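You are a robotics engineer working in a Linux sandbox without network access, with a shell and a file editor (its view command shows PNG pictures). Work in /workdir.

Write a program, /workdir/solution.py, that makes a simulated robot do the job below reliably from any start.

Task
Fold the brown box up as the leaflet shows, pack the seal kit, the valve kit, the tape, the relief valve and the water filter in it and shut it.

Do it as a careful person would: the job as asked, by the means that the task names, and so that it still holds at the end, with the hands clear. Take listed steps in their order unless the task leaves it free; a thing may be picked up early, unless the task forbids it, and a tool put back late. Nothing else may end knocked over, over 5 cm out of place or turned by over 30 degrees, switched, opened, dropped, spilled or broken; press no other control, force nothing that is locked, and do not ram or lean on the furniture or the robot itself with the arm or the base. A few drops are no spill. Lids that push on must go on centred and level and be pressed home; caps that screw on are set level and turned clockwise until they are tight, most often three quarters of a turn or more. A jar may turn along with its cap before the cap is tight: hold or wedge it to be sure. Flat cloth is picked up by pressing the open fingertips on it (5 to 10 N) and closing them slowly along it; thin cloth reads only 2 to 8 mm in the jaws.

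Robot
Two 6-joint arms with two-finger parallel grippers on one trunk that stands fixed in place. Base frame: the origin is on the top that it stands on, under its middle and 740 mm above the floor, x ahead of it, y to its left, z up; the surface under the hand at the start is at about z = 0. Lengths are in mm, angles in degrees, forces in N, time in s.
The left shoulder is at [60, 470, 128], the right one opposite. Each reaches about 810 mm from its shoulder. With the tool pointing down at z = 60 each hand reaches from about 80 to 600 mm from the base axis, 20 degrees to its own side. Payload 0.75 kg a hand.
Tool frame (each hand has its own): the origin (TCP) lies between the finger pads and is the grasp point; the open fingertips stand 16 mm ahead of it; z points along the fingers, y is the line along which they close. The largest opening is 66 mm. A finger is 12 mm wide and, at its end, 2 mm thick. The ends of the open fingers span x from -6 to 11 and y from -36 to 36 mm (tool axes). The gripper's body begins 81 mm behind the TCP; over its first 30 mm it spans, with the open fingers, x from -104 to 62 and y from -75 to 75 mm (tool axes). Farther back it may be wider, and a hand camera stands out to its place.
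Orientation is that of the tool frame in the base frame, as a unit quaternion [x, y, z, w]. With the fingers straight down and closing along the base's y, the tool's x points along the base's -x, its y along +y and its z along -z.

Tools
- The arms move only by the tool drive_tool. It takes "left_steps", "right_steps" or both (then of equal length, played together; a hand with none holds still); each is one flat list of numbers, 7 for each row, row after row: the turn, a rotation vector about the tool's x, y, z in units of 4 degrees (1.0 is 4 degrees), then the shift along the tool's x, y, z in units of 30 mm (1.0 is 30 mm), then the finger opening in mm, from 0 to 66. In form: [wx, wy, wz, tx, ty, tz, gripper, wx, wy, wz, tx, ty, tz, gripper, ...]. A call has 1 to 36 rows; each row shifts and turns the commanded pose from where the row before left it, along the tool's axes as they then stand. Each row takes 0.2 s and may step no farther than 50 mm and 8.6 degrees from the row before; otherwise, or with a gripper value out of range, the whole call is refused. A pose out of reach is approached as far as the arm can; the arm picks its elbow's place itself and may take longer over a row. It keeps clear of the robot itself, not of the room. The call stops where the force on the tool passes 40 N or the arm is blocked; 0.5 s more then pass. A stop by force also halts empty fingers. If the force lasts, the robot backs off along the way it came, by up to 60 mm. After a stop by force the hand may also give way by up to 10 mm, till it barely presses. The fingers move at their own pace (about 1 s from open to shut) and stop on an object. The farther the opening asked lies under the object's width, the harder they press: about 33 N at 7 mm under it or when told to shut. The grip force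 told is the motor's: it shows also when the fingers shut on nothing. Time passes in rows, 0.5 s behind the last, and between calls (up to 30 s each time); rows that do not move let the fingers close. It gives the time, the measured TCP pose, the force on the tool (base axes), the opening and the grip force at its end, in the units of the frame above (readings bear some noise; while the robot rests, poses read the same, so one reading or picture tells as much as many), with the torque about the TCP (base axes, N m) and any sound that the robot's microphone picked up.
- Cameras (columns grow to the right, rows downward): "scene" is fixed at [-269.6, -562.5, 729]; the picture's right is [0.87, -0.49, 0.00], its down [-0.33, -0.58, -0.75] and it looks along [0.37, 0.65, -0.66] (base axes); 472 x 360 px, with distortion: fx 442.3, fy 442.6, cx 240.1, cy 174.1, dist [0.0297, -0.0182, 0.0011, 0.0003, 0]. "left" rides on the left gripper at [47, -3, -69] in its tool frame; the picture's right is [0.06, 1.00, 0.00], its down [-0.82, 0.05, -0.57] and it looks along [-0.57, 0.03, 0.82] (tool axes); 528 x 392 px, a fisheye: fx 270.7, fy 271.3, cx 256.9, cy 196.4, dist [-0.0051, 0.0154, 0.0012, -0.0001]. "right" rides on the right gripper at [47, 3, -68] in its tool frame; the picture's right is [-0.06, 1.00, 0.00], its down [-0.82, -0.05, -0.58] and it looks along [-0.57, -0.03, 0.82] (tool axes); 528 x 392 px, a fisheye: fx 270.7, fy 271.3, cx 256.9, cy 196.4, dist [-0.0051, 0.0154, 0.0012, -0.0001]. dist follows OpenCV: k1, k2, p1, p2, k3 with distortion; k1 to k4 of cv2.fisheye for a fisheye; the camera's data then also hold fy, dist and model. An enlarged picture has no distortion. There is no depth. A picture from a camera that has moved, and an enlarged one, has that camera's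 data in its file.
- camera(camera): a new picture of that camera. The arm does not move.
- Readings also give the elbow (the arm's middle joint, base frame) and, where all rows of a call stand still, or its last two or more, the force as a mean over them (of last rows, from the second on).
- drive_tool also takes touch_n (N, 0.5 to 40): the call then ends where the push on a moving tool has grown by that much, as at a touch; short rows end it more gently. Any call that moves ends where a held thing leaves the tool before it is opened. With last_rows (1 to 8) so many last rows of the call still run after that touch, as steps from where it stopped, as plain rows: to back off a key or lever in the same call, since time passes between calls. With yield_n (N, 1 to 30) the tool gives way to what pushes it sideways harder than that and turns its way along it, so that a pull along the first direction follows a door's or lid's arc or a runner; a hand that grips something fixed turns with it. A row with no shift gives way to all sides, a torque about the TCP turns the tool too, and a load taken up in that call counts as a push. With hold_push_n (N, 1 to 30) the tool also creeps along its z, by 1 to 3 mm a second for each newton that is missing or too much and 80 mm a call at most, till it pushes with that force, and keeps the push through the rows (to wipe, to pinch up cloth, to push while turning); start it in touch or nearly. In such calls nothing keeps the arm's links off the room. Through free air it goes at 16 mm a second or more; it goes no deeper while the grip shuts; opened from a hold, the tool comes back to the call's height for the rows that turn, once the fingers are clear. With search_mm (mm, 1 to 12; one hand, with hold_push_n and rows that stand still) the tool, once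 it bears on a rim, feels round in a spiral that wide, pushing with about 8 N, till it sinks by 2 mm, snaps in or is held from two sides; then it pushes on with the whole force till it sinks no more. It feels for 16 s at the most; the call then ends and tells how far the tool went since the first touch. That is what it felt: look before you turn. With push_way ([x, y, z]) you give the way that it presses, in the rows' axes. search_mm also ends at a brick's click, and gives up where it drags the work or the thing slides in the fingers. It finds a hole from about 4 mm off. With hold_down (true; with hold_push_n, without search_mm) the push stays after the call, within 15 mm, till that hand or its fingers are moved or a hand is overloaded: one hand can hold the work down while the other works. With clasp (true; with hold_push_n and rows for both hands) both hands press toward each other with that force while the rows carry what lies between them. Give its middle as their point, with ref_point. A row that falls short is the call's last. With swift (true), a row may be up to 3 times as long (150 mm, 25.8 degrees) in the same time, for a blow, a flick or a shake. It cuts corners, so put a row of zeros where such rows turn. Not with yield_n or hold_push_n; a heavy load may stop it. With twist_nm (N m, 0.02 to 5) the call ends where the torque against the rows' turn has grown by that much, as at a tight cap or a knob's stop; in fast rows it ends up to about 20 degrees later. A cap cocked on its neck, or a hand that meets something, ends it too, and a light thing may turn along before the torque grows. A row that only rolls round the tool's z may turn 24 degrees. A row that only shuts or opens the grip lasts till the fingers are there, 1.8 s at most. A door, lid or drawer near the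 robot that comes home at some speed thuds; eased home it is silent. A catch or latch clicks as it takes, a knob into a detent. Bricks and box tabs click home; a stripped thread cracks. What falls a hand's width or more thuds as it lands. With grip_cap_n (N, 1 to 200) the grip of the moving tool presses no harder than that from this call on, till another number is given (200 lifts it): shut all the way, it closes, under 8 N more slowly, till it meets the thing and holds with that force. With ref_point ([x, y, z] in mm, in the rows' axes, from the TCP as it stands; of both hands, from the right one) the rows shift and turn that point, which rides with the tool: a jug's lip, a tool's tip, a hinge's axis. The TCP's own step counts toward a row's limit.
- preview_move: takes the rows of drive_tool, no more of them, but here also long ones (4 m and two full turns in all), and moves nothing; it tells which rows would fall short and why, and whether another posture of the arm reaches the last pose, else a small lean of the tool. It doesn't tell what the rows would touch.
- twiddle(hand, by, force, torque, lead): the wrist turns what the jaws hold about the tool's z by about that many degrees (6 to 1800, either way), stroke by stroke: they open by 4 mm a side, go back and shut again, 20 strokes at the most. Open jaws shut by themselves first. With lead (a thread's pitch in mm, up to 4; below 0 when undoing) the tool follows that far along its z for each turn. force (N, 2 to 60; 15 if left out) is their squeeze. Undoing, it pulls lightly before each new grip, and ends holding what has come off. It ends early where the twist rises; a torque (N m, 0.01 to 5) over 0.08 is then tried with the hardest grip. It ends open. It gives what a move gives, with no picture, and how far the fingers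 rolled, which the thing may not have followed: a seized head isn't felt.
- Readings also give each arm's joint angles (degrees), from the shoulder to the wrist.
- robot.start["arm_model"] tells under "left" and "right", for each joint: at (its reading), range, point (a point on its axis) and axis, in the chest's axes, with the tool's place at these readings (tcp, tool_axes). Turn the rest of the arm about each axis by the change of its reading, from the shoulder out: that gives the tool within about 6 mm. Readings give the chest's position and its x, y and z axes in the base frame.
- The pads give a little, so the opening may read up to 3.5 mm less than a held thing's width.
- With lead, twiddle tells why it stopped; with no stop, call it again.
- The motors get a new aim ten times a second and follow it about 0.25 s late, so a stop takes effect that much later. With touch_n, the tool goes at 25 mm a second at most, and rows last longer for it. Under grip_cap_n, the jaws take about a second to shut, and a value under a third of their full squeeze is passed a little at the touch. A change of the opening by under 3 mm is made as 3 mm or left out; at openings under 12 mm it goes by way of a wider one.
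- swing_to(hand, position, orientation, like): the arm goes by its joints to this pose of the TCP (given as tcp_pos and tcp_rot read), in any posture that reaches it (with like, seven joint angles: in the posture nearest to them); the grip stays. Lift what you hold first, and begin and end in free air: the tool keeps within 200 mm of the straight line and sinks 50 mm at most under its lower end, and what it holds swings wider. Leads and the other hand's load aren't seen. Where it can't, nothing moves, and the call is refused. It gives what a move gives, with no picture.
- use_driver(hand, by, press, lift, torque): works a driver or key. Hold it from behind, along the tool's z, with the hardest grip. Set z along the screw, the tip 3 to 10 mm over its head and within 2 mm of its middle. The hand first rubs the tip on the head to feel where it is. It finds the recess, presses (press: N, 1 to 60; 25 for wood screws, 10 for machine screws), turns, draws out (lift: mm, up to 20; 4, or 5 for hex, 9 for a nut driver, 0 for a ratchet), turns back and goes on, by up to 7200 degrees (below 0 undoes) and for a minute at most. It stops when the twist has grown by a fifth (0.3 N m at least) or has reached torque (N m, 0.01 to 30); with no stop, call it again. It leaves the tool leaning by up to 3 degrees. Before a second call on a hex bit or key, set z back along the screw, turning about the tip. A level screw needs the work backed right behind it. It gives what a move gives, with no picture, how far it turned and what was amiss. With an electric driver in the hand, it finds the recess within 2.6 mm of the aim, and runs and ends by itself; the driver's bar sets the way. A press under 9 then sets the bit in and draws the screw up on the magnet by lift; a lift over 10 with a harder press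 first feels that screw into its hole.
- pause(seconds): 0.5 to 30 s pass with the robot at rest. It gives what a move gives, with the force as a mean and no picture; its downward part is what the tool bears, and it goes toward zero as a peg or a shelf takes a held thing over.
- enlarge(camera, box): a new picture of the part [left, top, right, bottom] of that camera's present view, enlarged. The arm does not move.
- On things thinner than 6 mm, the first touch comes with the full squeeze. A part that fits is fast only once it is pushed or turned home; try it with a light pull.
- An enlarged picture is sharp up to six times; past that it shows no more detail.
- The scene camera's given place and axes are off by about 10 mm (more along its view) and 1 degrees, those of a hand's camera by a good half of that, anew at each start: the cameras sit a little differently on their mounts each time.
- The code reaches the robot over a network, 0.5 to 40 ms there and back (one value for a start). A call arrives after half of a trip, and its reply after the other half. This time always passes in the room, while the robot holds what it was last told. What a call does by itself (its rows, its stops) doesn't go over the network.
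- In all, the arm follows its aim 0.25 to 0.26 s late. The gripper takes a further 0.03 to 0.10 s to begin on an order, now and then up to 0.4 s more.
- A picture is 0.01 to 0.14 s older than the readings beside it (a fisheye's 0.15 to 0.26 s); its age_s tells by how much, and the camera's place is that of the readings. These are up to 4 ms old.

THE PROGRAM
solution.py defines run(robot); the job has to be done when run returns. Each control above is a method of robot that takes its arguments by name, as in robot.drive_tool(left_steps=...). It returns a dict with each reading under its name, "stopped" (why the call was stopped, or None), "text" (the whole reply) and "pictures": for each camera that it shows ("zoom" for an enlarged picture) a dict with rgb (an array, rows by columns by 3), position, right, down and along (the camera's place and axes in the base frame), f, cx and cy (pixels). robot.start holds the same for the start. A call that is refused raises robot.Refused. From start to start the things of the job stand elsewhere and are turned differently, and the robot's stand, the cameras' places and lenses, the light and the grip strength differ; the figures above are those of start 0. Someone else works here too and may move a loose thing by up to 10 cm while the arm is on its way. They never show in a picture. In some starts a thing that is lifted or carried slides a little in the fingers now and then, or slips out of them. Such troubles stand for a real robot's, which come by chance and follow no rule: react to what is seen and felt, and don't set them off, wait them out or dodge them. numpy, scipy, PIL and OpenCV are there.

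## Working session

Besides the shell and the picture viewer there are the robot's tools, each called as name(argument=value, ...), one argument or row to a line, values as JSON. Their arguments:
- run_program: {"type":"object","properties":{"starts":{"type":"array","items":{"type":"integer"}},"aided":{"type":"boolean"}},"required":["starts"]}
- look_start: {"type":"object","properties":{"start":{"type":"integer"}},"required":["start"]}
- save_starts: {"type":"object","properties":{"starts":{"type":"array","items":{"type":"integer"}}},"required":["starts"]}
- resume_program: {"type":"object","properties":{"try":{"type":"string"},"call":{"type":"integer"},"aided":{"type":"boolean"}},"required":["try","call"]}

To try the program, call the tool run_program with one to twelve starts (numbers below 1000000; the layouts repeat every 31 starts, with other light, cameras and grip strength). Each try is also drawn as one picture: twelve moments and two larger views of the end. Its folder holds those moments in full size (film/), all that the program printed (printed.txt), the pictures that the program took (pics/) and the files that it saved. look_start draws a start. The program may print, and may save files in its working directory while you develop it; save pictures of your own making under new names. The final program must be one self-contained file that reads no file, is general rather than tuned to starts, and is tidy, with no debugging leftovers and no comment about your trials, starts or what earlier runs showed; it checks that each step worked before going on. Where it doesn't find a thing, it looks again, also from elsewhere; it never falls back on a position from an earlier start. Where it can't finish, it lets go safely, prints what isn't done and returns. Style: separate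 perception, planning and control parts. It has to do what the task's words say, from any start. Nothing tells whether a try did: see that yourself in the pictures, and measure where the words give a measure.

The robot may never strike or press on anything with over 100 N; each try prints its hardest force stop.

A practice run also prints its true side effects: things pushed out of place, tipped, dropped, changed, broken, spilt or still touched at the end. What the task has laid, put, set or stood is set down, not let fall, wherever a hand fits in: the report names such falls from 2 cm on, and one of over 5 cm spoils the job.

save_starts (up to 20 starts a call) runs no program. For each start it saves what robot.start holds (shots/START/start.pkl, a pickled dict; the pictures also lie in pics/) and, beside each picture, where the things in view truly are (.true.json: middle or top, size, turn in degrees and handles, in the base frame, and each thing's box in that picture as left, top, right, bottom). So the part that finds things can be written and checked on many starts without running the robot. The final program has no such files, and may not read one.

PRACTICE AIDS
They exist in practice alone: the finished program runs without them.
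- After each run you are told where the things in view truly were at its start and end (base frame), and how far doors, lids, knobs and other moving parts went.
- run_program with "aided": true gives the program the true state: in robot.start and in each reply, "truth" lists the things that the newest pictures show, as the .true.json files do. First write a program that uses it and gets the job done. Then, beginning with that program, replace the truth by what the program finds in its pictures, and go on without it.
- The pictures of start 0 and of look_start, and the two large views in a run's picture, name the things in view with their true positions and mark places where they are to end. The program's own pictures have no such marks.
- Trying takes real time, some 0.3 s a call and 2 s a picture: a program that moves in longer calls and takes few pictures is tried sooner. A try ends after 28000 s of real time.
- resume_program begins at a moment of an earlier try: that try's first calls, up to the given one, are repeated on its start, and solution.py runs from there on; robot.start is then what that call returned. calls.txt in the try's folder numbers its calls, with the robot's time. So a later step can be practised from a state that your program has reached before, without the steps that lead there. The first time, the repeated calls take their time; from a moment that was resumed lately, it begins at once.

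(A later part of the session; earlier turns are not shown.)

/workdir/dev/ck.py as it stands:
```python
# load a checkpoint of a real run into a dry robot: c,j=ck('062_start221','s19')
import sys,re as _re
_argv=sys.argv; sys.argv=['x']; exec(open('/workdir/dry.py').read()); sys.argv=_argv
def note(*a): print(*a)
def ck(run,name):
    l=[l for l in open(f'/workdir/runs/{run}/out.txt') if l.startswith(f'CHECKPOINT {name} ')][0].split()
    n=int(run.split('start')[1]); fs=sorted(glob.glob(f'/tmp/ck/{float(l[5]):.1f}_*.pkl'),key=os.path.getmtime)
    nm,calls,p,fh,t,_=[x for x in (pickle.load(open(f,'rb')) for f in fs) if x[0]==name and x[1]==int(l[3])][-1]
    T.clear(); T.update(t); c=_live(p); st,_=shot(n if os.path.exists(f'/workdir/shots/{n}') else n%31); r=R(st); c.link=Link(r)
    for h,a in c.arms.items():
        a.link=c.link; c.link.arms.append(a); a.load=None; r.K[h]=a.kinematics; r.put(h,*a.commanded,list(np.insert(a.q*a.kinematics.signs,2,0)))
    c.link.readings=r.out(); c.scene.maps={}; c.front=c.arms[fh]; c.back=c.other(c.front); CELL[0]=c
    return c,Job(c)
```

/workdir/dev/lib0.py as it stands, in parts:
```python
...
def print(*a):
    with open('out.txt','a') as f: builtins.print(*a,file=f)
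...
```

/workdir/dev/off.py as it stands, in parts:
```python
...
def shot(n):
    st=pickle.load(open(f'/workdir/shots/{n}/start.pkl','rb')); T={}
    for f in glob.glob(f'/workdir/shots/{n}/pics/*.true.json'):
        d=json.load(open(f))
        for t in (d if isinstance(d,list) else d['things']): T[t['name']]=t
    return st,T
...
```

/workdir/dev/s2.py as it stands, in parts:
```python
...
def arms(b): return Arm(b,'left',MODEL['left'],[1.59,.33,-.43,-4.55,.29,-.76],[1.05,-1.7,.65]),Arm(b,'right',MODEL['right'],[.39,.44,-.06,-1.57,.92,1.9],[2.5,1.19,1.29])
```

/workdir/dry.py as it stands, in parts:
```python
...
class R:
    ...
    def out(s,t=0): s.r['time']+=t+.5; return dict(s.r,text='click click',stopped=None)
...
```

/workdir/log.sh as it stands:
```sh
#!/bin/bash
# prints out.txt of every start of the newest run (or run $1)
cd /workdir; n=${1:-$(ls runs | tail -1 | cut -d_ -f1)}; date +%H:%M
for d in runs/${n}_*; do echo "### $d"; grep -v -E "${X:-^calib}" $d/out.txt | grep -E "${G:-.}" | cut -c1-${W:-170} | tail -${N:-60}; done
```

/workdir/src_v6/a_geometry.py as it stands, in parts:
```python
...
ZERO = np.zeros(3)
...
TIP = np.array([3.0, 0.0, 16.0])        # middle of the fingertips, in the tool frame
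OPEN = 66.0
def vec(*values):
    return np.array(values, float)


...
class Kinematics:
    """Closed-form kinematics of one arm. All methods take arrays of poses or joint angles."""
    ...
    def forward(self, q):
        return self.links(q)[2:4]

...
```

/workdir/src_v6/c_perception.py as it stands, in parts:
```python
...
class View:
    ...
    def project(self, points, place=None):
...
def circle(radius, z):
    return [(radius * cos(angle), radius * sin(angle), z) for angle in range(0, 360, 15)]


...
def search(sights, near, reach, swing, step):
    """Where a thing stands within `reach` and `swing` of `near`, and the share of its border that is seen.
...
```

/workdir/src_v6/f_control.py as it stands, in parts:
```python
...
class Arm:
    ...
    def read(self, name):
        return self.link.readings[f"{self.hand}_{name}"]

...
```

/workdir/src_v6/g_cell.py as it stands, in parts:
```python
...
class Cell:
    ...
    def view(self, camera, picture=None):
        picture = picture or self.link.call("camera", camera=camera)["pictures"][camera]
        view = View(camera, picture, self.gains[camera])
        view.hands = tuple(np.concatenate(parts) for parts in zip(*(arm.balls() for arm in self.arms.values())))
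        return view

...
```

```bash
cd /workdir && G="^(TROUBLE|EXC|real)" W=210 N=7 ./log.sh
```

```text
01:15
### runs/068_start312
real 2144 cpu 84 [178 -26 177] rim=80 inner=99 back=88 lid=95 flap=85 rw~102 lw~102
### runs/068_start314
real 2348 cpu 93 [183 24 4] rim=81 inner=98 back=88 lid=95 flap=85 rw~102 lw~102
### runs/068_start317
real 2283 cpu 89 [175 26 5] rim=79 inner=100 back=88 lid=94 flap=86 rw~102 lw~102
### runs/068_start320
real 2215 cpu 85 [171 -5 -4] rim=80 inner=99 back=88 lid~95 flap=85 rw~102 lw~102
### runs/068_start321
TROUBLE #223 stopped in row 4 (left hand): the force on the tool passed its limit at 40 N (the readings | play < work < lift_edge < lift_front [162 -213 176] rim=1 inner=1 rs=91 rbe=89 rfe~89 ls=90 lbe=90 lfe=9
TROUBLE #243 stopped in row 4 (left hand): the force on the tool passed its limit at 40 N (the readings | play < work < lift_edge < lift_front [162 -214 176] front=1 rim=1 inner=1 rs=91 rbe=89 rfe~89 ls=90 lbe=
TROUBLE #263 stopped in row 4 (left hand): the force on the tool passed its limit at 40 N (the readings | play < work < lift_edge < lift_front [163 -218 176] rs~91 rbe=89 rfe=88 ls=90 lbe=90 lfe=90
TROUBLE #283 stopped in row 4 (left hand): the force on the tool passed its limit at 40 N (the readings | play < work < lift_edge < lift_front [164 -218 176] rs=91 rbe=89 rfe~88 ls=90 lbe=90 lfe=90
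TROUBLE #303 stopped in row 4 (left hand): the force on the tool passed its limit at 40 N (the readings | play < work < lift_edge < lift_front [166 -220 176] rs~91 rbe=89 rfe=88 ls=90 lbe=90 lfe=90
EXC play:1512 < work:1887 < lift_edge:1899 < lift_front:2040 < attempt:2448 < go:2575 < exp:2602 < run:2544 <run_path>.Trouble: stopped in row 4 (left hand): the force on the tool passed its limit at 40 N (the 
real 1089 cpu 47 [166 -220 176] rs~91 rbe=89 rfe=88 ls=90 lbe=90 lfe=90
### runs/068_start322
real 2397 cpu 92 [161 32 -1] rim=82 inner=98 back=88 lid=95 flap=85 rw~102 lw~102
### runs/068_start323
real 2237 cpu 86 [176 22 3] rim=79 inner=100 back=88 lid=95 flap~85 rw~102 lw~102
### runs/068_start328
TROUBLE #76 the right side does not rise | lift_side < fold_side [57 171 -20] rs=1
TROUBLE #129 the right side does not rise | lift_side < fold_side [53 171 -19] rs=6
TROUBLE #197 the right side does not rise | lift_side < fold_side [64 169 -19] rs=5
TROUBLE #249 the right side does not rise | lift_side < fold_side [64 170 -19] rs=7
TROUBLE #301 the right side does not rise | lift_side < fold_side [64 168 -19] rs=10
EXC lift_side:1962 < fold_side:1968 < attempt:2448 < go:2575 < exp:2602 < run:2544 <run_path>.Trouble: the right side does not rise
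real 969 cpu 41 [64 168 -19] rs=10
### runs/068_start329
real 2238 cpu 88 [177 33 4] rim=80 inner=100 back=88 lid=95 flap~85 rw~102 lw~102
### runs/068_start331
TROUBLE #118 stopped in row 4 (left hand): the force on the tool passed its limit at 42 N (the readings | play < follow < lift_edge < lift_side < fold_side [153 213 -1] rs=93 rbe=-44 rfe=-44
TROUBLE #149 stopped in row 4 (left hand): the force on the tool passed its limit at 42 N (the readings | play < follow < lift_edge < lift_side < fold_side [151 216 -1] rs=93 rbe=-43 rfe=-43 ls=9
TROUBLE #172 stopped in row 4 (left hand): the force on the tool passed its limit at 42 N (the readings | play < follow < lift_edge < lift_side < fold_side [151 219 -1] rs=93 rbe=-43 rfe=-43 ls=9
TROUBLE #195 stopped in row 4 (left hand): the force on the tool passed its limit at 44 N (the readings | play < follow < lift_edge < lift_side < fold_side [155 222 -1] rs=93 rbe=-43 rfe=-43 ls=10
TROUBLE #248 stopped in row 18 (left hand): the force on the tool passed its limit at 42 N (the reading | play < work < overfold < fold_side [151 211 -1] rs=93 rbe=-43 rfe=-37 ls=144 lbe=-23 lfe=-23
EXC play:1512 < work:1887 < overfold:1909 < fold_side:1977 < attempt:2448 < go:2575 < exp:2602 < run:2544 <run_path>.Trouble: stopped in row 18 (left hand): the force on the tool passed its limit at 42 N (the r
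real 827 cpu 39 [151 211 -1] rs=93 rbe=-43 rfe=-37 ls=144 lbe=-23 lfe=-23
### runs/068_start333
real 2242 cpu 88 [167 31 5] rim=79 inner=100 back=88 lid=95 flap~85 rw~102 lw~102
### runs/068_start335
TROUBLE #166 the left side does not rise | lift_side < fold_side [130 208 -2] rs=92 rbe=-38 rfe=-38
TROUBLE #218 the left side does not rise | lift_side < fold_side [128 208 -2] rs=88 rbe=-38 rfe=-38
TROUBLE #270 the left side does not rise | lift_side < fold_side [119 210 -2] rs=87 rbe=-38 rfe=-38
TROUBLE #336 the left side does not rise | lift_side < fold_side [132 211 -2] rs=93 rbe=-38 rfe=-38
TROUBLE #388 the left side does not rise | lift_side < fold_side [127 210 -2] rs=93 rbe=-38 rfe=-38
EXC lift_side:1962 < fold_side:1968 < attempt:2448 < go:2575 < exp:2602 < run:2544 <run_path>.Trouble: the left side does not rise
real 1267 cpu 54 [127 210 -2] rs=93 rbe=-38 rfe=-38
```

```bash
cd /workdir && cp -r src src_v7; f(){ grep -E "^(down|push|lift|TROUBLE|pair)" runs/068_start$1/out.txt | sed -n "$2" | sed -E 's/ r[bf]e[=~][-0-9]+//g' | cut -c1-110; }; echo 328; f 328 1,15p; echo 335; f 335 12,25p; echo 331; f 331 10,22p
```

```text
328
pair 3.6 15.8 4.4
down   #45 l (166.9 1.4 0.7) e(0.2 1.4 0.7) F(0 2 16) g0 [60 172 -20] 
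push   #46 l (158.0 -0.4 0.9) e(-1.8 -0.4 0.2) F(22 -4 0) g0 [60 171 -20] 
lift   #47 l (124.8 5.4 31.1) e(-17.1 5.4 -11.0) F(3 3 -1) g0 [59 171 -20] 
down   #53 l (167.0 0.1 1.3) e(0.1 0.1 0.7) F(-1 -0 13) g0 [59 171 -20] 
push   #54 l (157.2 -1.4 1.5) e(-2.5 -1.4 0.2) F(21 -6 -1) g0 [59 171 -20] 
lift   #55 l (126.2 6.3 31.4) e(-15.7 6.3 -10.7) F(5 1 -1) g0 [59 171 -20] 
down   #61 l (167.1 0.9 2.1) e(0.1 0.9 0.8) F(-3 3 14) g0 [59 170 -20] 
push   #62 l (157.0 -0.9 2.1) e(-2.8 -0.9 0.0) F(20 -5 0) g0 [59 170 -20] 
lift   #63 l (128.1 7.8 31.7) e(-13.8 7.8 -10.4) F(8 1 -3) g0 [59 170 -20] rs=1
down   #69 l (166.3 0.4 2.9) e(-0.8 0.4 0.8) F(-3 2 13) g0 [59 170 -20] rs=1
push   #70 l (157.3 -0.9 3.2) e(-2.5 -0.9 0.3) F(19 -4 -1) g0 [59 170 -20] rs=1
lift   #71 l (124.9 5.6 34.3) e(-16.9 5.6 -7.9) F(5 2 -0) g0 [57 171 -20] rs=1
TROUBLE #76 the right side does not rise | lift_side < fold_side [57 171 -20] rs=1
pair 3.8 17.7 4.5
335
push   #77 l (159.7 2.8 1.4) e(0.0 2.8 3.4) F(17 0 8) g0 [52 167 18] rs=39
lift   #78 l (131.3 1.5 40.0) e(-10.6 1.5 -1.3) F(4 0 -4) g0 [52 166 18] rs=70
pair 16.2 17.0 15.9
pair 14.2 16.6 13.4
down   #135 l (-167.0 -0.1 1.7) e(-0.2 -0.1 1.7) F(-1 0 15) g0 [137 209 -2] rs=92
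push   #136 l (-157.1 0.6 2.2) e(2.6 0.6 0.6) F(-16 -5 -3) g0 [138 208 -3] rs=92 ls=1
lift   #137 l (-127.8 -0.1 42.5) e(14.1 -0.1 -0.6) F(-1 1 -4) g0 [133 208 -2] rs=92
down   #143 l (-167.2 0.6 4.1) e(-0.1 0.6 1.7) F(3 4 16) g0 [133 208 -2] rs=92
push   #144 l (-156.4 1.2 5.7) e(3.3 1.2 1.6) F(-16 -6 -3) g0 [133 208 -2] rs=92 ls=2
lift   #145 l (-128.0 0.2 41.9) e(13.9 0.2 -1.2) F(-0 -0 -4) g0 [132 208 -2] rs=92
down   #151 l (-166.5 0.2 3.5) e(0.6 0.2 1.7) F(1 3 15) g0 [132 208 -2] rs=92
push   #152 l (-156.3 1.3 4.0) e(3.5 1.3 0.4) F(-14 -4 -2) g0 [132 208 -2] rs=92
lift   #153 l (-127.3 0.6 41.9) e(14.5 0.6 -1.1) F(-1 1 -4) g0 [131 208 -2] rs=92
down   #159 l (-167.4 0.4 4.0) e(-0.3 0.4 1.7) F(0 1 16) g0 [131 208 -2] rs=92
331
down   #141 l (-165.8 -0.6 5.8) e(0.7 -0.6 7.0) F(1 6 39) g0 [156 217 -1] rs=93
push   #142 l (-161.5 -1.2 5.6) e(-1.8 -1.2 3.8) F(-18 -3 8) g0 [153 216 -1] rs=93
lift   #143 l (-128.2 1.1 41.6) e(13.7 1.1 -2.7) F(-1 1 -4) g0 [151 216 -1] rs=93 ls=9
TROUBLE #149 stopped in row 4 (left hand): the force on the tool passed its limit at 42 N (the readings | play
pair 15.7 17.7 15.2
TROUBLE #172 stopped in row 4 (left hand): the force on the tool passed its limit at 42 N (the readings | play
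pair 14.8 17.7 14.0
TROUBLE #195 stopped in row 4 (left hand): the force on the tool passed its limit at 44 N (the readings | play
pair 13.9 16.6 13.1
down   #232 l (-169.0 -1.0 15.1) e(-1.4 -1.0 7.1) F(1 7 35) g0 [152 212 -1] rs=93 ls=10
push   #233 l (-161.0 -1.8 15.2) e(-1.6 -1.8 4.3) F(-18 -5 5) g0 [150 211 -1] rs=93 ls=10
lift   #234 l (-142.6 -1.8 47.4) e(-0.7 -1.8 3.1) F(-11 2 1) g0 [151 211 -1] rs=93 ls=51
pair 17.1 17.0 17.0
```

```bash
cd /workdir && cat > /tmp/t6.py <<'E'
import sys
run,a,b=sys.argv[1],int(sys.argv[2]),int(sys.argv[3]); _r=run
exec(open('/workdir/dev/ck.py').read())
st,tr=shot(int(_r.split('start')[1])%31); K={h:Kinematics(st['arm_model'][h],vec(*st['chest position'])) for h in('left','right')}
LOG_,P=pickle.load(open(f'/workdir/runs/{_r}/log.pkl','rb'))
calls=[int(l.split()[0]) for l in open(f'/workdir/runs/{_r}/calls.txt') if 'drive_tool' in l]
for n,e in zip(calls,LOG_):
    if int(sys.argv[2])<=n<=int(sys.argv[3]):
        s=f'{n} '
        for h in (sys.argv[4:] or e):
            q=e[h][0]; tcp,tool=K[h].forward(q)
            s+=f"{h[0]} tip{tcp+tool@TIP} lean{np.degrees(np.arccos(-tool[2,2])):.0f} q{np.round(q)} dq{e[h][1]-q} ff{e[h][3]} F{np.array(e[h][6])} | "
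        print(' '.join(s.split()))
E
python3 /tmp/t6.py 068_start328 44 58 right;  python3 /tmp/t6.py 068_start335 130 145 right
```

```text
45 r tip[ 47.4 179.2 -2.3] lean33 q[92. 46. 67. -6. 34. -0.] dq[-0.3 1.6 1.2 0.2 1.8 -0.2] ff[ 0. 0. -27.] F[-0.6 3. 16.7] |
46 r tip[ 48.1 178.7 -2. ] lean33 q[92. 46. 67. -5. 34. -1.] dq[-4.6 1.8 1.2 -0.6 2.2 0.1] ff[ 9.8 -3.6 -27. ] F[-8.9 13.6 16.6] |
47 r tip[ 48.2 177.9 -2.2] lean33 q[92. 46. 67. -6. 35. -0.] dq[-3.2 1.7 1.4 -0.3 1.5 -0.1] ff[ 6.6 -2.4 -27. ] F[-7.5 6.7 18.2] |
48 r tip[ 48.4 177.6 -2.4] lean33 q[92. 46. 67. -6. 35. -0.] dq[-0.2 1.7 1.2 0.1 1.2 -0.2] ff[ 0. -0. -27.] F[-1.4 5.1 19.7] |
53 r tip[ 48.4 177.6 -2.4] lean33 q[92. 46. 67. -6. 35. -0.] dq[-0.2 1.8 1.1 -0. 1.3 -0.1] ff[ 0. -0. -27.] F[-1.9 4.6 19.4] |
54 r tip[ 48.2 177.8 -2.1] lean33 q[92. 46. 67. -6. 35. -0.] dq[-4.6 1.8 1.3 -0.5 1.8 -0.2] ff[ 9.8 -3.6 -27. ] F[-8.9 2.7 16.9] |
55 r tip[ 48.3 177.2 -2.4] lean33 q[92. 46. 67. -6. 35. -1.] dq[-3.2 1.8 1.4 -0.3 1.3 -0.1] ff[ 6.6 -2.4 -27. ] F[-5.2 -4.4 18.9] |
56 r tip[ 48.6 176.5 -2.5] lean33 q[92. 46. 67. -6. 35. -0.] dq[-0.2 1.7 1.4 0. 0.6 -0.3] ff[ 0. -0. -27.] F[-1.7 -5.3 18.9] |
130 r tip[159.8 216.8 0.9] lean34 q[ 78. 59. 41. 17. 49. -38.] dq[-0. 1.6 1.2 -1. 1.4 -0.3] ff[ 0. 0. -27.] F[ 1. 6.4 16.4] |
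135 r tip[159.8 216.7 0.8] lean34 q[ 78. 59. 41. 17. 49. -38.] dq[-0. 1.6 1.2 -1. 1.5 -0.3] ff[ 0. 0. -27.] F[ 1.4 5.8 16.8] |
136 r tip[159.3 216.2 0.9] lean34 q[ 78. 59. 41. 17. 50. -38.] dq[ 4.9 1.5 1.6 0. 1.6 -0.2] ff[-10.4 0.4 -27. ] F[11.7 11.6 17.1] |
137 r tip[152.4 214.9 0.8] lean34 q[ 78. 58. 42. 17. 50. -39.] dq[ 2.8 2. 0.8 -0.5 1.4 0.3] ff[ -7. 0.3 -27. ] F[ 5.3 1.6 18.6] |
138 r tip[152.3 214.7 0.8] lean34 q[ 78. 58. 42. 17. 50. -39.] dq[-0.6 1.9 0.8 -1. 0.8 0.2] ff[ -0. 0. -27.] F[-2.2 -6.6 18.9] |
143 r tip[152.3 214.7 0.8] lean34 q[ 78. 58. 42. 17. 50. -39.] dq[-0.6 1.9 0.8 -0.9 0.7 0.1] ff[ -0. 0. -27.] F[-2.3 -5.1 19.1] |
144 r tip[152.6 215.1 0.7] lean34 q[ 78. 59. 41. 17. 50. -38.] dq[ 4.3 1.8 1.1 0.1 1.4 -0.1] ff[-10.4 0.4 -27. ] F[10.3 7.1 18.2] |
145 r tip[151.3 214.7 0.7] lean34 q[ 79. 58. 42. 17. 50. -39.] dq[ 2.6 2.1 0.6 -0.2 1.5 -0.1] ff[ -7. 0.3 -27. ] F[ 4.4 -9.2 18.6] |
```

```bash
cd /workdir && cat > /tmp/t10.py <<'E'
import glob,re,sys
for r in sorted(glob.glob(f'/workdir/runs/{sys.argv[1]}_*')):
    L=open(r+'/out.txt').read().split('\n'); out=[]; ck='cal'; cnt={}
    for i,l in enumerate(L):
        if l.startswith('CHECKPOINT'): ck=l.split()[1]
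        if l.startswith('down') and L[i+2].startswith('lift') and ck in sys.argv[2].split(','):
            P=[[float(x) for x in re.findall(r'-?\d+\.?\d*',x[x.index('('):x.index(']')])] for x in L[i:i+3]]
            m=re.search(r'(\w+) (-?\d+)/(-?\d+)$',L[i+3]); n=m.group(1)
            a=[int((re.search(rf' {n}[=~](-?\d+)',x) or [0,0])[1]) for x in L[i:i+3]]
            k=1 if n=='front' else 0; s=1 if P[0][k]>0 else -1
            cnt[ck]=cnt.get(ck,0)+1
            if cnt[ck]<=int(sys.argv[3]): out.append(f"{n[0]}{a[0]}>{a[1]}>{a[2]}>{m.group(3)} dz{P[0][5]:.0f}/{P[1][2]-P[0][2]:.1f} ex{s*P[1][3+k]:.1f} N{s*P[1][6+k]:.0f} Fz{P[0][8]:.0f}/{P[1][8]:.0f} mv{max(abs(P[2][10]-P[0][10]),abs(P[2][11]-P[0][11])):.0f}")
    print(r[-3:],' | '.join(out))
E
python3 /tmp/t10.py 068 cal 2; echo; python3 /tmp/t10.py 068 s0 2; echo; python3 /tmp/t10.py 068 s5 3; grep -n "moment\|^CARD\|^TIP" src/b_models.py src/a_geometry.py | head; sed -n 1,60p src/b_models.py | grep -n "Panel(" 
```

```text
312 l0>2>58>26 dz-7/1.4 ex5.3 N30 Fz2/-6 mv3
314 r0>0>3>3 dz2/0.1 ex-2.3 N17 Fz19/-2 mv1 | r3>5>55>24 dz2/1.4 ex0.2 N19 Fz18/-1 mv0
317 r0>0>8>8 dz0/0.2 ex-1.9 N18 Fz15/-0 mv1 | r8>10>57>26 dz0/2.1 ex-0.6 N18 Fz11/-0 mv0
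320 r0>1>8>8 dz1/1.1 ex-0.5 N19 Fz12/-1 mv2 | r8>12>57>25 dz0/3.4 ex0.3 N19 Fz14/0 mv0
321 l0>4>58>26 dz-8/2.4 ex-0.0 N24 Fz2/-3 mv3
322 r0>0>3>3 dz0/0.2 ex0.2 N16 Fz16/4 mv0 | r3>3>51>21 dz0/0.1 ex0.7 N16 Fz18/1 mv0
323 r0>1>10>10 dz2/0.6 ex-0.8 N17 Fz18/-2 mv1 | r10>13>63>29 dz2/3.1 ex1.1 N19 Fz17/2 mv1
328 r0>0>0>0 dz1/0.2 ex-1.8 N22 Fz16/0 mv1 | r0>0>0>0 dz1/0.2 ex-2.5 N21 Fz13/-1 mv0
329 r0>0>9>9 dz1/0.4 ex-1.4 N21 Fz14/-2 mv1 | r9>11>57>25 dz1/2.1 ex0.8 N21 Fz10/1 mv1
331 r0>0>2>2 dz8/0.1 ex-2.5 N17 Fz28/5 mv0

312 r0>0>4>4 dz1/-0.1 ex-1.2 N17 Fz20/-2 mv1 | r4>5>53>23 dz2/0.7 ex0.0 N18 Fz16/-1 mv0
314 l0>0>7>7 dz0/0.5 ex-1.6 N17 Fz18/-1 mv5
317 l0>0>7>7 dz0/-0.2 ex-1.4 N18 Fz19/0 mv1 | l7>7>48>20 dz1/0.2 ex-1.9 N17 Fz20/-0 mv0
320 l0>0>4>4 dz0/0.1 ex-3.0 N16 Fz18/1 mv1 | l4>4>51>22 dz0/-0.1 ex-2.5 N18 Fz18/0 mv0
321 r0>0>5>5 dz0/0.0 ex-1.6 N17 Fz15/-1 mv4 | r5>6>53>23 dz-0/0.5 ex-0.9 N17 Fz18/-1 mv0
322 l0>0>0>0 dz1/0.1 ex-2.0 N16 Fz23/-2 mv3 | l0>0>49>20 dz1/0.3 ex-2.1 N14 Fz19/-3 mv0
323 l0>0>9>9 dz0/0.3 ex-1.8 N17 Fz18/0 mv2
328 
329 l0>0>7>7 dz2/0.0 ex-1.5 N16 Fz22/-3 mv3 | l7>8>54>23 dz2/0.8 ex-0.8 N16 Fz19/-1 mv0
331 l0>0>9>9 dz7/-0.2 ex1.8 N18 Fz39/8 mv5 | l10>10>51>22 dz7/0.1 ex1.6 N18 Fz35/5 mv1
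333 l0>0>6>6 dz0/0.3 ex-2.4 N16 Fz17/1 mv6
335 l0>1>0>0 dz2/0.5 ex-2.6 N16 Fz15/-3 mv4 | l0>2>0>0 dz2/1.6 ex-3.3 N16 Fz16/-3 mv1

312 f0>0>3>3 dz0/0.2 ex-1.6 N33 Fz11/11 mv1 | f3>4>82>38 dz1/0.0 ex-4.7 N9 Fz13/2 mv1
314 f0>0>21>3 dz0/-0.1 ex-1.1 N28 Fz16/12 mv0 | f3>3>78>36 dz1/0.1 ex-0.7 N12 Fz14/8 mv0
317 f0>0>23>4 dz0/0.1 ex-1.8 N28 Fz11/10 mv0 | f4>4>82>38 dz1/-0.1 ex0.9 N15 Fz18/8 mv0
320 f0>0>23>4 dz0/0.3 ex-1.1 N29 Fz8/12 mv2 | f4>4>80>37 dz1/0.0 ex-2.2 N10 Fz12/4 mv0
321 
322 f0>0>24>4 dz1/-0.1 ex-1.7 N27 Fz15/10 mv0 | f4>6>82>38 dz2/0.0 ex-0.9 N8 Fz18/2 mv1
323 f0>0>21>3 dz1/0.2 ex-1.2 N28 Fz16/11 mv1 | f3>3>80>37 dz2/0.1 ex2.0 N16 Fz18/9 mv0
328 
329 f0>0>0>-0 dz1/0.0 ex-1.4 N32 Fz10/10 mv1 | f0>0>3>4 dz1/0.2 ex0.4 N36 Fz12/12 mv1 | f4>5>81>37 dz2/-0.1 ex-1.5 N6 Fz12/1 mv0
331 
333 f0>0>25>5 dz-0/0.5 ex-2.0 N26 Fz10/8 mv0 | f5>8>86>40 dz1/0.0 ex-1.2 N9 Fz12/2 mv0
335 
src/b_models.py:31:CARD = 3.0          # thickness of the card
src/b_models.py:47:    def moment(self):
src/a_geometry.py:30:TIP = np.array([3.0, 0.0, 16.0])        # middle of the fingertips, in the tool frameTraceback (most recent call last):
  File "/tmp/t10.py", line 8, in <module>
    m=re.search(r'(\w+) (-?\d+)/(-?\d+)$',L[i+3]); n=m.group(1)
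                                                     ^^^^^^^
AttributeError: 'NoneType' object has no attribute 'group'
```

```bash
cd /workdir; grep -n "FINGER_BALLS" -A4 src/b_models.py | head -20
```

```text
8:FINGER_BALLS = np.array(
9-    [(3 - back / 22 + side * spread, 0.75 + 0.255 * min(back, 55), 16 - back, radius)
10-     for back, spread, radius in ((3, 3, 3), (9, 4, 4), (17, 4.5, 5.5), (28, 6.5, 7), (42, 9, 9),
11-                                  (56, 13, 11), (70, 14, 11), (86, 8, 12))
12-     for side in (-1, 1)])
--
18:    finger = FINGER_BALLS + vec(0, gap / 2, 0, 0)
19-    held = [(x * (load.size[0] / 2 - 8), y * (load.size[1] / 2 - 8), 11, 10)
20-            for x in (-1, -0.5, 0, 0.5, 1) for y in (-1, 1)] if load else []
21-    hand = np.vstack([finger, finger * vec(1, -1, 1, 1), BODY_BALLS, *held])
22-    elbow, wrist, tcp, tool, _ = kinematics.links(q)
```

```bash
cd /workdir && grep -n "^def camera_shift" -B12 -A95 src/c_perception.py; grep -h -E "^(calib|ready)" runs/06[78]_start331/out.txt | cut -c1-90
```

```text
403-        return replace(box, **place).folded(given)
404-
405-    def misses(values):
406-        return np.concatenate([edge_misses(view, shaped(values), f) for view, f in zip(views, found)])
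407-
408-    values = mean
409-    for reach in reaches:
410-        found = [EDGES.find(view, shaped(values), reach) for view in views]
411-        values = robust_fit(misses, values, mean, np.array(list(spreads.values())), reach / 5)
412-    return shaped(values)
413-
414-
415:def camera_shift(views, mount):
416-    """How far a hand's camera sits off its told place (tool axes), from where the open fingers show."""
417-    def border(grown):
418-        backs = np.linspace(1.5, 16, 6)
419-        one = np.array([(7.75 + 0.25 * d + grown, 1.5 + 0.41 * d, 16 - d + grown) for d in backs]
420-                       + [(x, -1.4 * grown, 16) for x in np.linspace(-1, 7, 6)]
421-                       + [(-1.75 - 0.35 * d, 0.1 * d - 1.5 * grown, 16 - d) for d in backs]) + OPEN / 2 * Y
422-        return np.vstack([one, one * vec(1, -1, 1)])
423-
424-    brightness = np.percentile([view.rgb.max(-1) for view in views], 60, axis=0)
425-    light = np.clip(brightness, 25, 105).astype(np.float32)
426-    best = ZERO
427-    for step, reach, grown in ((1.5, 24, 1.0), (0.4, 2.4, 0.5), (0.1, 0.6, 0.3)):
428-        steps = np.arange(-reach, reach + 0.01, step)
429-        shifts = best + np.stack(np.meshgrid(steps, steps, steps), -1).reshape(-1, 1, 3)
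430-        outside, inside = (cv2.remap(light, views[0].project(border(side * grown) - shifts, mount)
431-                                     .astype(np.float32).reshape(len(steps) ** 2, -1, 2), None, cv2.INTER_LINEAR)
432-                           for side in (1, -1))
433-        contrast = (outside - inside).reshape(len(shifts), -1).mean(1)
434-        best = shifts[contrast.argmax(), 0]
435-    return best
436-
437-
438-@dataclass(frozen=True)
439-class ArmErrors:
440-    """How an arm truly differs from its readings: joints, base, camera place and camera turn."""
441-    values: np.ndarray = field(default_factory=lambda: np.zeros(15))
442-    SPREAD = vec(1, 1, 1, 3, 3, 3, 1.5, 1.5, 1.5, 0.4, 0.4, 0.4, 0.4, 0.4, 0.4)
443-
444-    @property
445-    def joints(self):
446-        return self.values[:6]
447-
448-    @property
449-    def base(self):
450-        return self.values[6:9]
451-
452-    def camera_place(self, kinematics, view):
453-        (told_tcp, tcp), (told_tool, tool) = kinematics.forward([view.joints, view.joints + self.joints])
454-        position, axes = view.told
455-        askew = tool @ from_rotvec(self.values[12:])
456-        from_tip = (position - told_tcp) @ told_tool + self.values[9:12] - TIP
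457-        return tcp + self.base + tool @ TIP + askew @ from_tip, askew @ told_tool.T @ axes
458-
459-
460-def fit_arm_errors(kinematics, sightings, errors, box):
461-    """Refines both arms' errors and the flat blank's place from (view, edges) pairs of the hands."""
462-    hands = list(errors)
463-
464-    def unpack(values):
465-        fitted = {hand: ArmErrors(values[3 + 15 * k:18 + 15 * k]) for k, hand in enumerate(hands)}
466-        return fitted, Box(*values[:3])
467-
468-    def misses(values):
469-        fitted, placed = unpack(values)
470-        points = EDGES.place(placed)[0]
471-        places = [fitted[view.camera].camera_place(kinematics[view.camera], view) for view, _ in sightings]
472-        return np.concatenate([((view.project(points[which], place) - pixels) * normal).sum(1)
473-                               for (view, (which, pixels, normal)), place in zip(sightings, places)])
474-
475-    values = mean = np.r_[box.x, box.y, box.yaw, np.concatenate([errors[hand].values for hand in hands])]
476-    spread = np.r_[30, 30, 5, np.tile(ArmErrors.SPREAD, len(hands))]
477-    for scale in (10.0, 2.5, 0.7):
478-        values = robust_fit(misses, values, mean, spread, scale)
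479-    return (*unpack(values), np.median(np.abs(misses(values))))
calib [138, 148, 62, 134, 113, 215, 242, 190, 203, 179] 0.21
ready [-0.2 -1.3 -0.5] ('leaflet', array([-0.6, -3.5, -0.2])) ('board', array([-2.5, -0.4,
calib [139, 147, 60, 142, 113, 215, 201, 197, 107, 184] 0.29
ready [ 0.  -2.7 -0.5] ('leaflet', array([ 0.6, -5.2, -0.4])) ('board', array([-2.5, -2.2,
```

```bash
cd /workdir && cat > /tmp/t11.py <<'E'
exec(open('/workdir/dev/ck.py').read())
for r in sorted(glob.glob('/workdir/runs/068_*')):
    c,j=ck(r.split('/')[-1],'cal')
    print(r[-3:],*[f"{h[0]} {a.errors.values[6:12]}" for h,a in c.arms.items()])
def border(grown=0):
    backs = np.linspace(1.5, 16, 6)
    one = np.array([(7.75 + 0.25 * d + grown, 1.5 + 0.41 * d, 16 - d + grown) for d in backs]+ [(x, -1.4 * grown, 16) for x in np.linspace(-1, 7, 6)]+ [(-1.75 - 0.35 * d, 0.1 * d - 1.5 * grown, 16 - d) for d in backs]) + OPEN / 2 * Y
    return np.vstack([one, one * vec(1, -1, 1)])
rows=[]
for run in('068_start331','068_start335','068_start328'):
    c,j=ck(run,'cal'); LOG_,P=pickle.load(open(f'/workdir/runs/{run}/log.pkl','rb'))
    vs=[]
    for d,*_ in P[:10]:
        if d['camera']=='left': v=object.__new__(View); v.__dict__.update(d); vs.append(v)
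    br=np.percentile([v.rgb.max(-1) for v in vs],60,axis=0); im=cv2.cvtColor(cv2.resize(np.clip(br*1.6,0,255).astype(np.uint8),None,fx=3,fy=3,interpolation=cv2.INTER_CUBIC),cv2.COLOR_GRAY2BGR)
    a=c.arms['left']
    for p in vs[0].project(border()-a.errors.values[9:12],a.mount): cv2.circle(im,tuple(((p+.5)*3).astype(int)),2,(0,0,255),-1)
    rows.append(im[480:900,180:1400])
cv2.imwrite('/workdir/view/a.png',np.vstack(rows))
E
python3 /tmp/t11.py
```

```text
312 l [-0.2 -1.9  0.1 -2.3 -1.5  0.1] r [ 0.2  1.9  0.7 -3.7  1.   5.1]
314 l [-0.1 -1.4 -0.5  4.  -4.4  2.8] r [ 0.1  1.5 -0.3 -4.1  1.9  4.7]
317 l [-0.2 -1.9  0.1 -0.  -4.6  1.2] r [ 0.2  2.  -0.1 -3.  -1.3  2.6]
320 l [ 0.1 -1.8 -0.7 -8.5  5.3 -0.1] r [-0.1  1.8  0.2  0.3 -5.5 -4.5]
321 l [ 0.1  4.   3.8  3.   9.2 -7.6] r [-0.1 -4.   1.1 -0.8  1.1 -1.4]
322 l [-0.1 -0.2 -0.8 -0.1 -2.1  0.3] r [ 0.1  0.2  0.9 -6.1 -0.6  7.9]
323 l [-0.  -0.4  0.9  6.9 -0.3  1.5] r [ 0.1  0.4  0.9 -4.2 -0.6 -1. ]
328 l [-0.2  0.4  0.6  8.8  2.3 -0.8] r [ 0.2 -0.4  0.5 -2.7  7.3 -7.4]
329 l [ 0.2  0.6  1.1  0.  -8.6 -0.3] r [-0.2 -0.6  1.9 10.1  5.8 -5.3]
331 l [ 0.   0.8  4.4 -2.   3.9  3.6] r [ 0.  -0.8  2.2 -2.4  0.8 11.1]
333 l [ 0.1 -0.1  0.9 -6.8 -2.2  7.9] r [-0.   0.1 -0.2 -2.3  1.1  7.6]
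335 l [-0.1  1.8 -0.4 -6.4  7.3  4.4] r [ 0.1 -1.8 -0.   0.3  0.1 -1.7]
```

View /workdir/view/a.png

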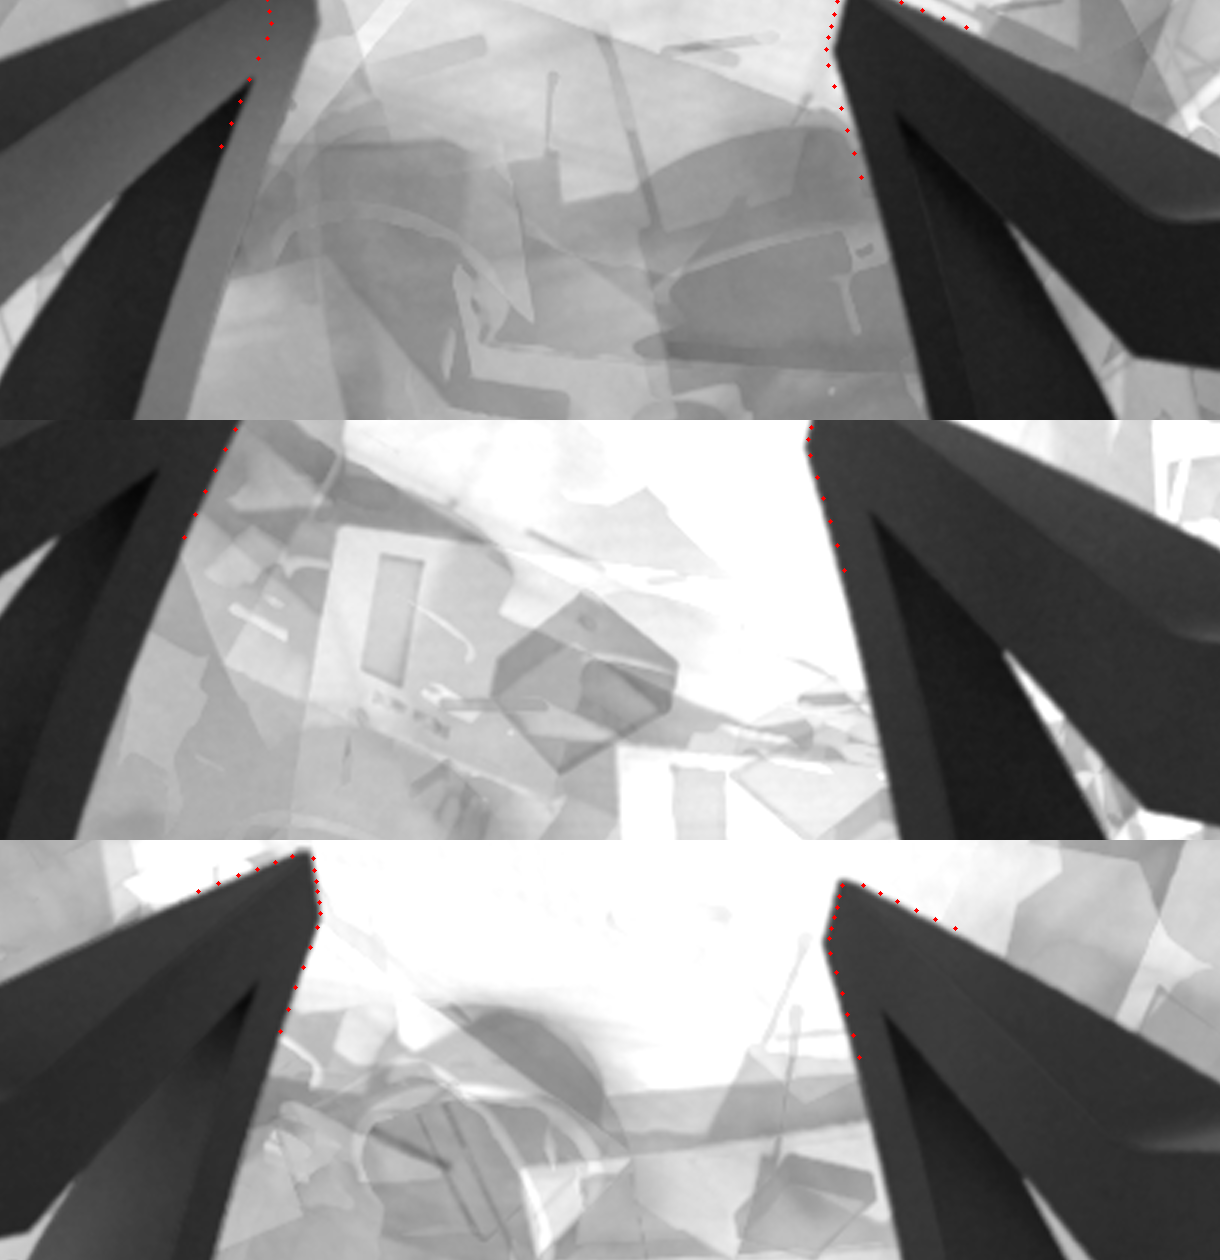

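```bash
cd /workdir && cat > /tmp/t12.py <<'E'
exec(open('/workdir/dev/ck.py').read())
def shift2(views, mount, cap=0.5):
    def border(grown):
        backs = np.linspace(1.5, 16, 6)
        one = np.array([(7.75 + 0.25 * d + grown, 1.5 + 0.41 * d, 16 - d + grown) for d in backs]
                       + [(x, -1.4 * grown, 16) for x in np.linspace(-1, 7, 6)]
                       + [(-1.75 - 0.35 * d, 0.1 * d - 1.5 * grown, 16 - d) for d in backs]) + OPEN / 2 * Y
        return np.vstack([one, one * vec(1, -1, 1)])
    lights = [np.log(view.rgb.max(-1) + 15).astype(np.float32) for view in views]
    best = ZERO
    for step, reach, grown, most in ((1.5, 24, 1.0, 0.5), (0.4, 2.4, 0.5, 1), (0.1, 0.6, 0.3, 1)):
        steps = np.arange(-reach, reach + 0.01, step)
        shifts = best + np.stack(np.meshgrid(steps, steps, steps), -1).reshape(-1, 1, 3)
        outside, inside = (views[0].project(border(side * grown) - shifts, mount).astype(np.float32).reshape(len(steps) ** 2, -1, 2) for side in (1, -1))
        contrast = sum(np.clip(cv2.remap(light, outside, None, cv2.INTER_LINEAR) - cv2.remap(light, inside, None, cv2.INTER_LINEAR), 0, most) for light in lights).reshape(len(shifts),2, -1).mean(2)/len(lights)
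        k=contrast.prod(1).argmax(); best = shifts[k, 0]
    return best,contrast[k]
seen=set()
for r in sorted(glob.glob('/workdir/runs/06[1-8]_*')+glob.glob('/workdir/runs/05[5-9]_*'))[::-1]:
    run=r.split('/')[-1]; n=run.split('start')[1]
    if n in seen or 'CHECKPOINT cal' not in open(r+'/out.txt').read(): continue
    seen.add(n)
    try: c,j=ck(run,'cal')
    except Exception as e: continue
    LOG_,P=pickle.load(open(f'{r}/log.pkl','rb')); s=n
    for h,a in c.arms.items():
        vs=[]
        for d,*_ in P[:10]:
            if d['camera']==h: v=object.__new__(View); v.__dict__.update(d); v.rgb=v.rgb.astype(np.float32); vs.append(v)
        b,sc=shift2(vs,a.mount); s+=f" | {b-a.errors.values[9:12]} {sc[0]:.2f} {sc[1]:.2f}"
    print(' '.join(s.split()))
E
python3 /tmp/t12.py
```

```text
335 | [ 0.4 0.1 -0.5] 0.68 0.53 | [-0.6 0.2 0. ] 0.68 0.55
333 | [ 0.5 0.5 -0.4] 0.70 0.78 | [-0.1 -0.7 -0.1] 0.52 0.65
331 | [ 3.2 -3.6 -6.4] 0.70 0.53 | [-0.7 0.4 -0.9] 0.71 0.61
329 | [-0.6 -0.2 -0.9] 0.56 0.64 | [ 0.1 -0. -0.5] 0.77 0.59
328 | [ 0.5 0.4 -0.3] 0.75 0.68 | [ 0.2 -0.2 -0.2] 0.73 0.56
323 | [ 0.1 0.6 -0.2] 0.61 0.65 | [ 0.3 0.1 -0.8] 0.62 0.61
322 | [ 0.3 0.2 -0.8] 0.72 0.56 | [ 0.1 0.1 -0.6] 0.70 0.57
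321 | [ 2.7 0.8 -6.8] 0.33 0.56 | [-0.4 0.2 -0.3] 0.62 0.61
320 | [-0.3 -0.3 -0.3] 0.78 0.80 | [-0.3 0.3 -0.3] 0.68 0.50
317 | [ 0.5 -0.5 -0.2] 0.65 0.67 | [-0.4 0.1 -0.5] 0.58 0.72
314 | [-0.7 -0.3 -0.1] 0.65 0.74 | [ 0.4 -0.1 -0.1] 0.81 0.69
312 | [-0.2 -0.6 -0.2] 0.45 0.75 | [ 0.6 0.3 -0.2] 0.51 0.70
313 | [-0.5 0.2 -0.4] 0.67 0.46 | [-0.3 -0.1 -0.2] 0.57 0.57
332 | [ 0.6 -0.4 -0.9] 0.71 0.59 | [ 0. -0.2 -0.9] 0.64 0.54
49 | [-0.8 0.2 -0.4] 0.58 0.58 | [ 0.2 -0.1 -0.7] 0.55 0.53
245 | [ 0.2 0.2 -0.6] 0.57 0.59 | [-0.8 -0.1 0.1] 0.60 0.46
143 | [-0.5 0.2 -0.4] 0.70 0.59 | [ 0.7 0.1 -0.6] 0.84 0.55
109 | [ 0.8 0.2 -1. ] 0.55 0.51 | [-0.1 -0.5 -0.5] 0.50 0.47
105 | [0.1 0.4 0.3] 0.60 0.51 | [ 0.1 -0.1 -0.1] 0.68 0.58
100 | [ 0.2 0.6 -0.6] 0.68 0.77 | [ 0. -0.3 -0.5] 0.49 0.57
31 | [0.4 0.2 0.4] 0.54 0.68 | [-0.6 -0.5 -0. ] 0.58 0.53
221 | [-0.5 0. -0.7] 0.52 0.69 | [-0.2 -0.1 -0.6] 0.52 0.64
120 | [-22.3 -7.6 7.8] 0.71 0.69 | [-5.1 -5.9 15.8] 0.74 0.67
236 | [ 0. -0. -0.3] 0.73 0.62 | [-0.1 0.1 -0.3] 0.69 0.58
62 | [-0.3 0.1 -0.3] 0.64 0.71 | [-0. 0.1 -0.3] 0.59 0.77
```

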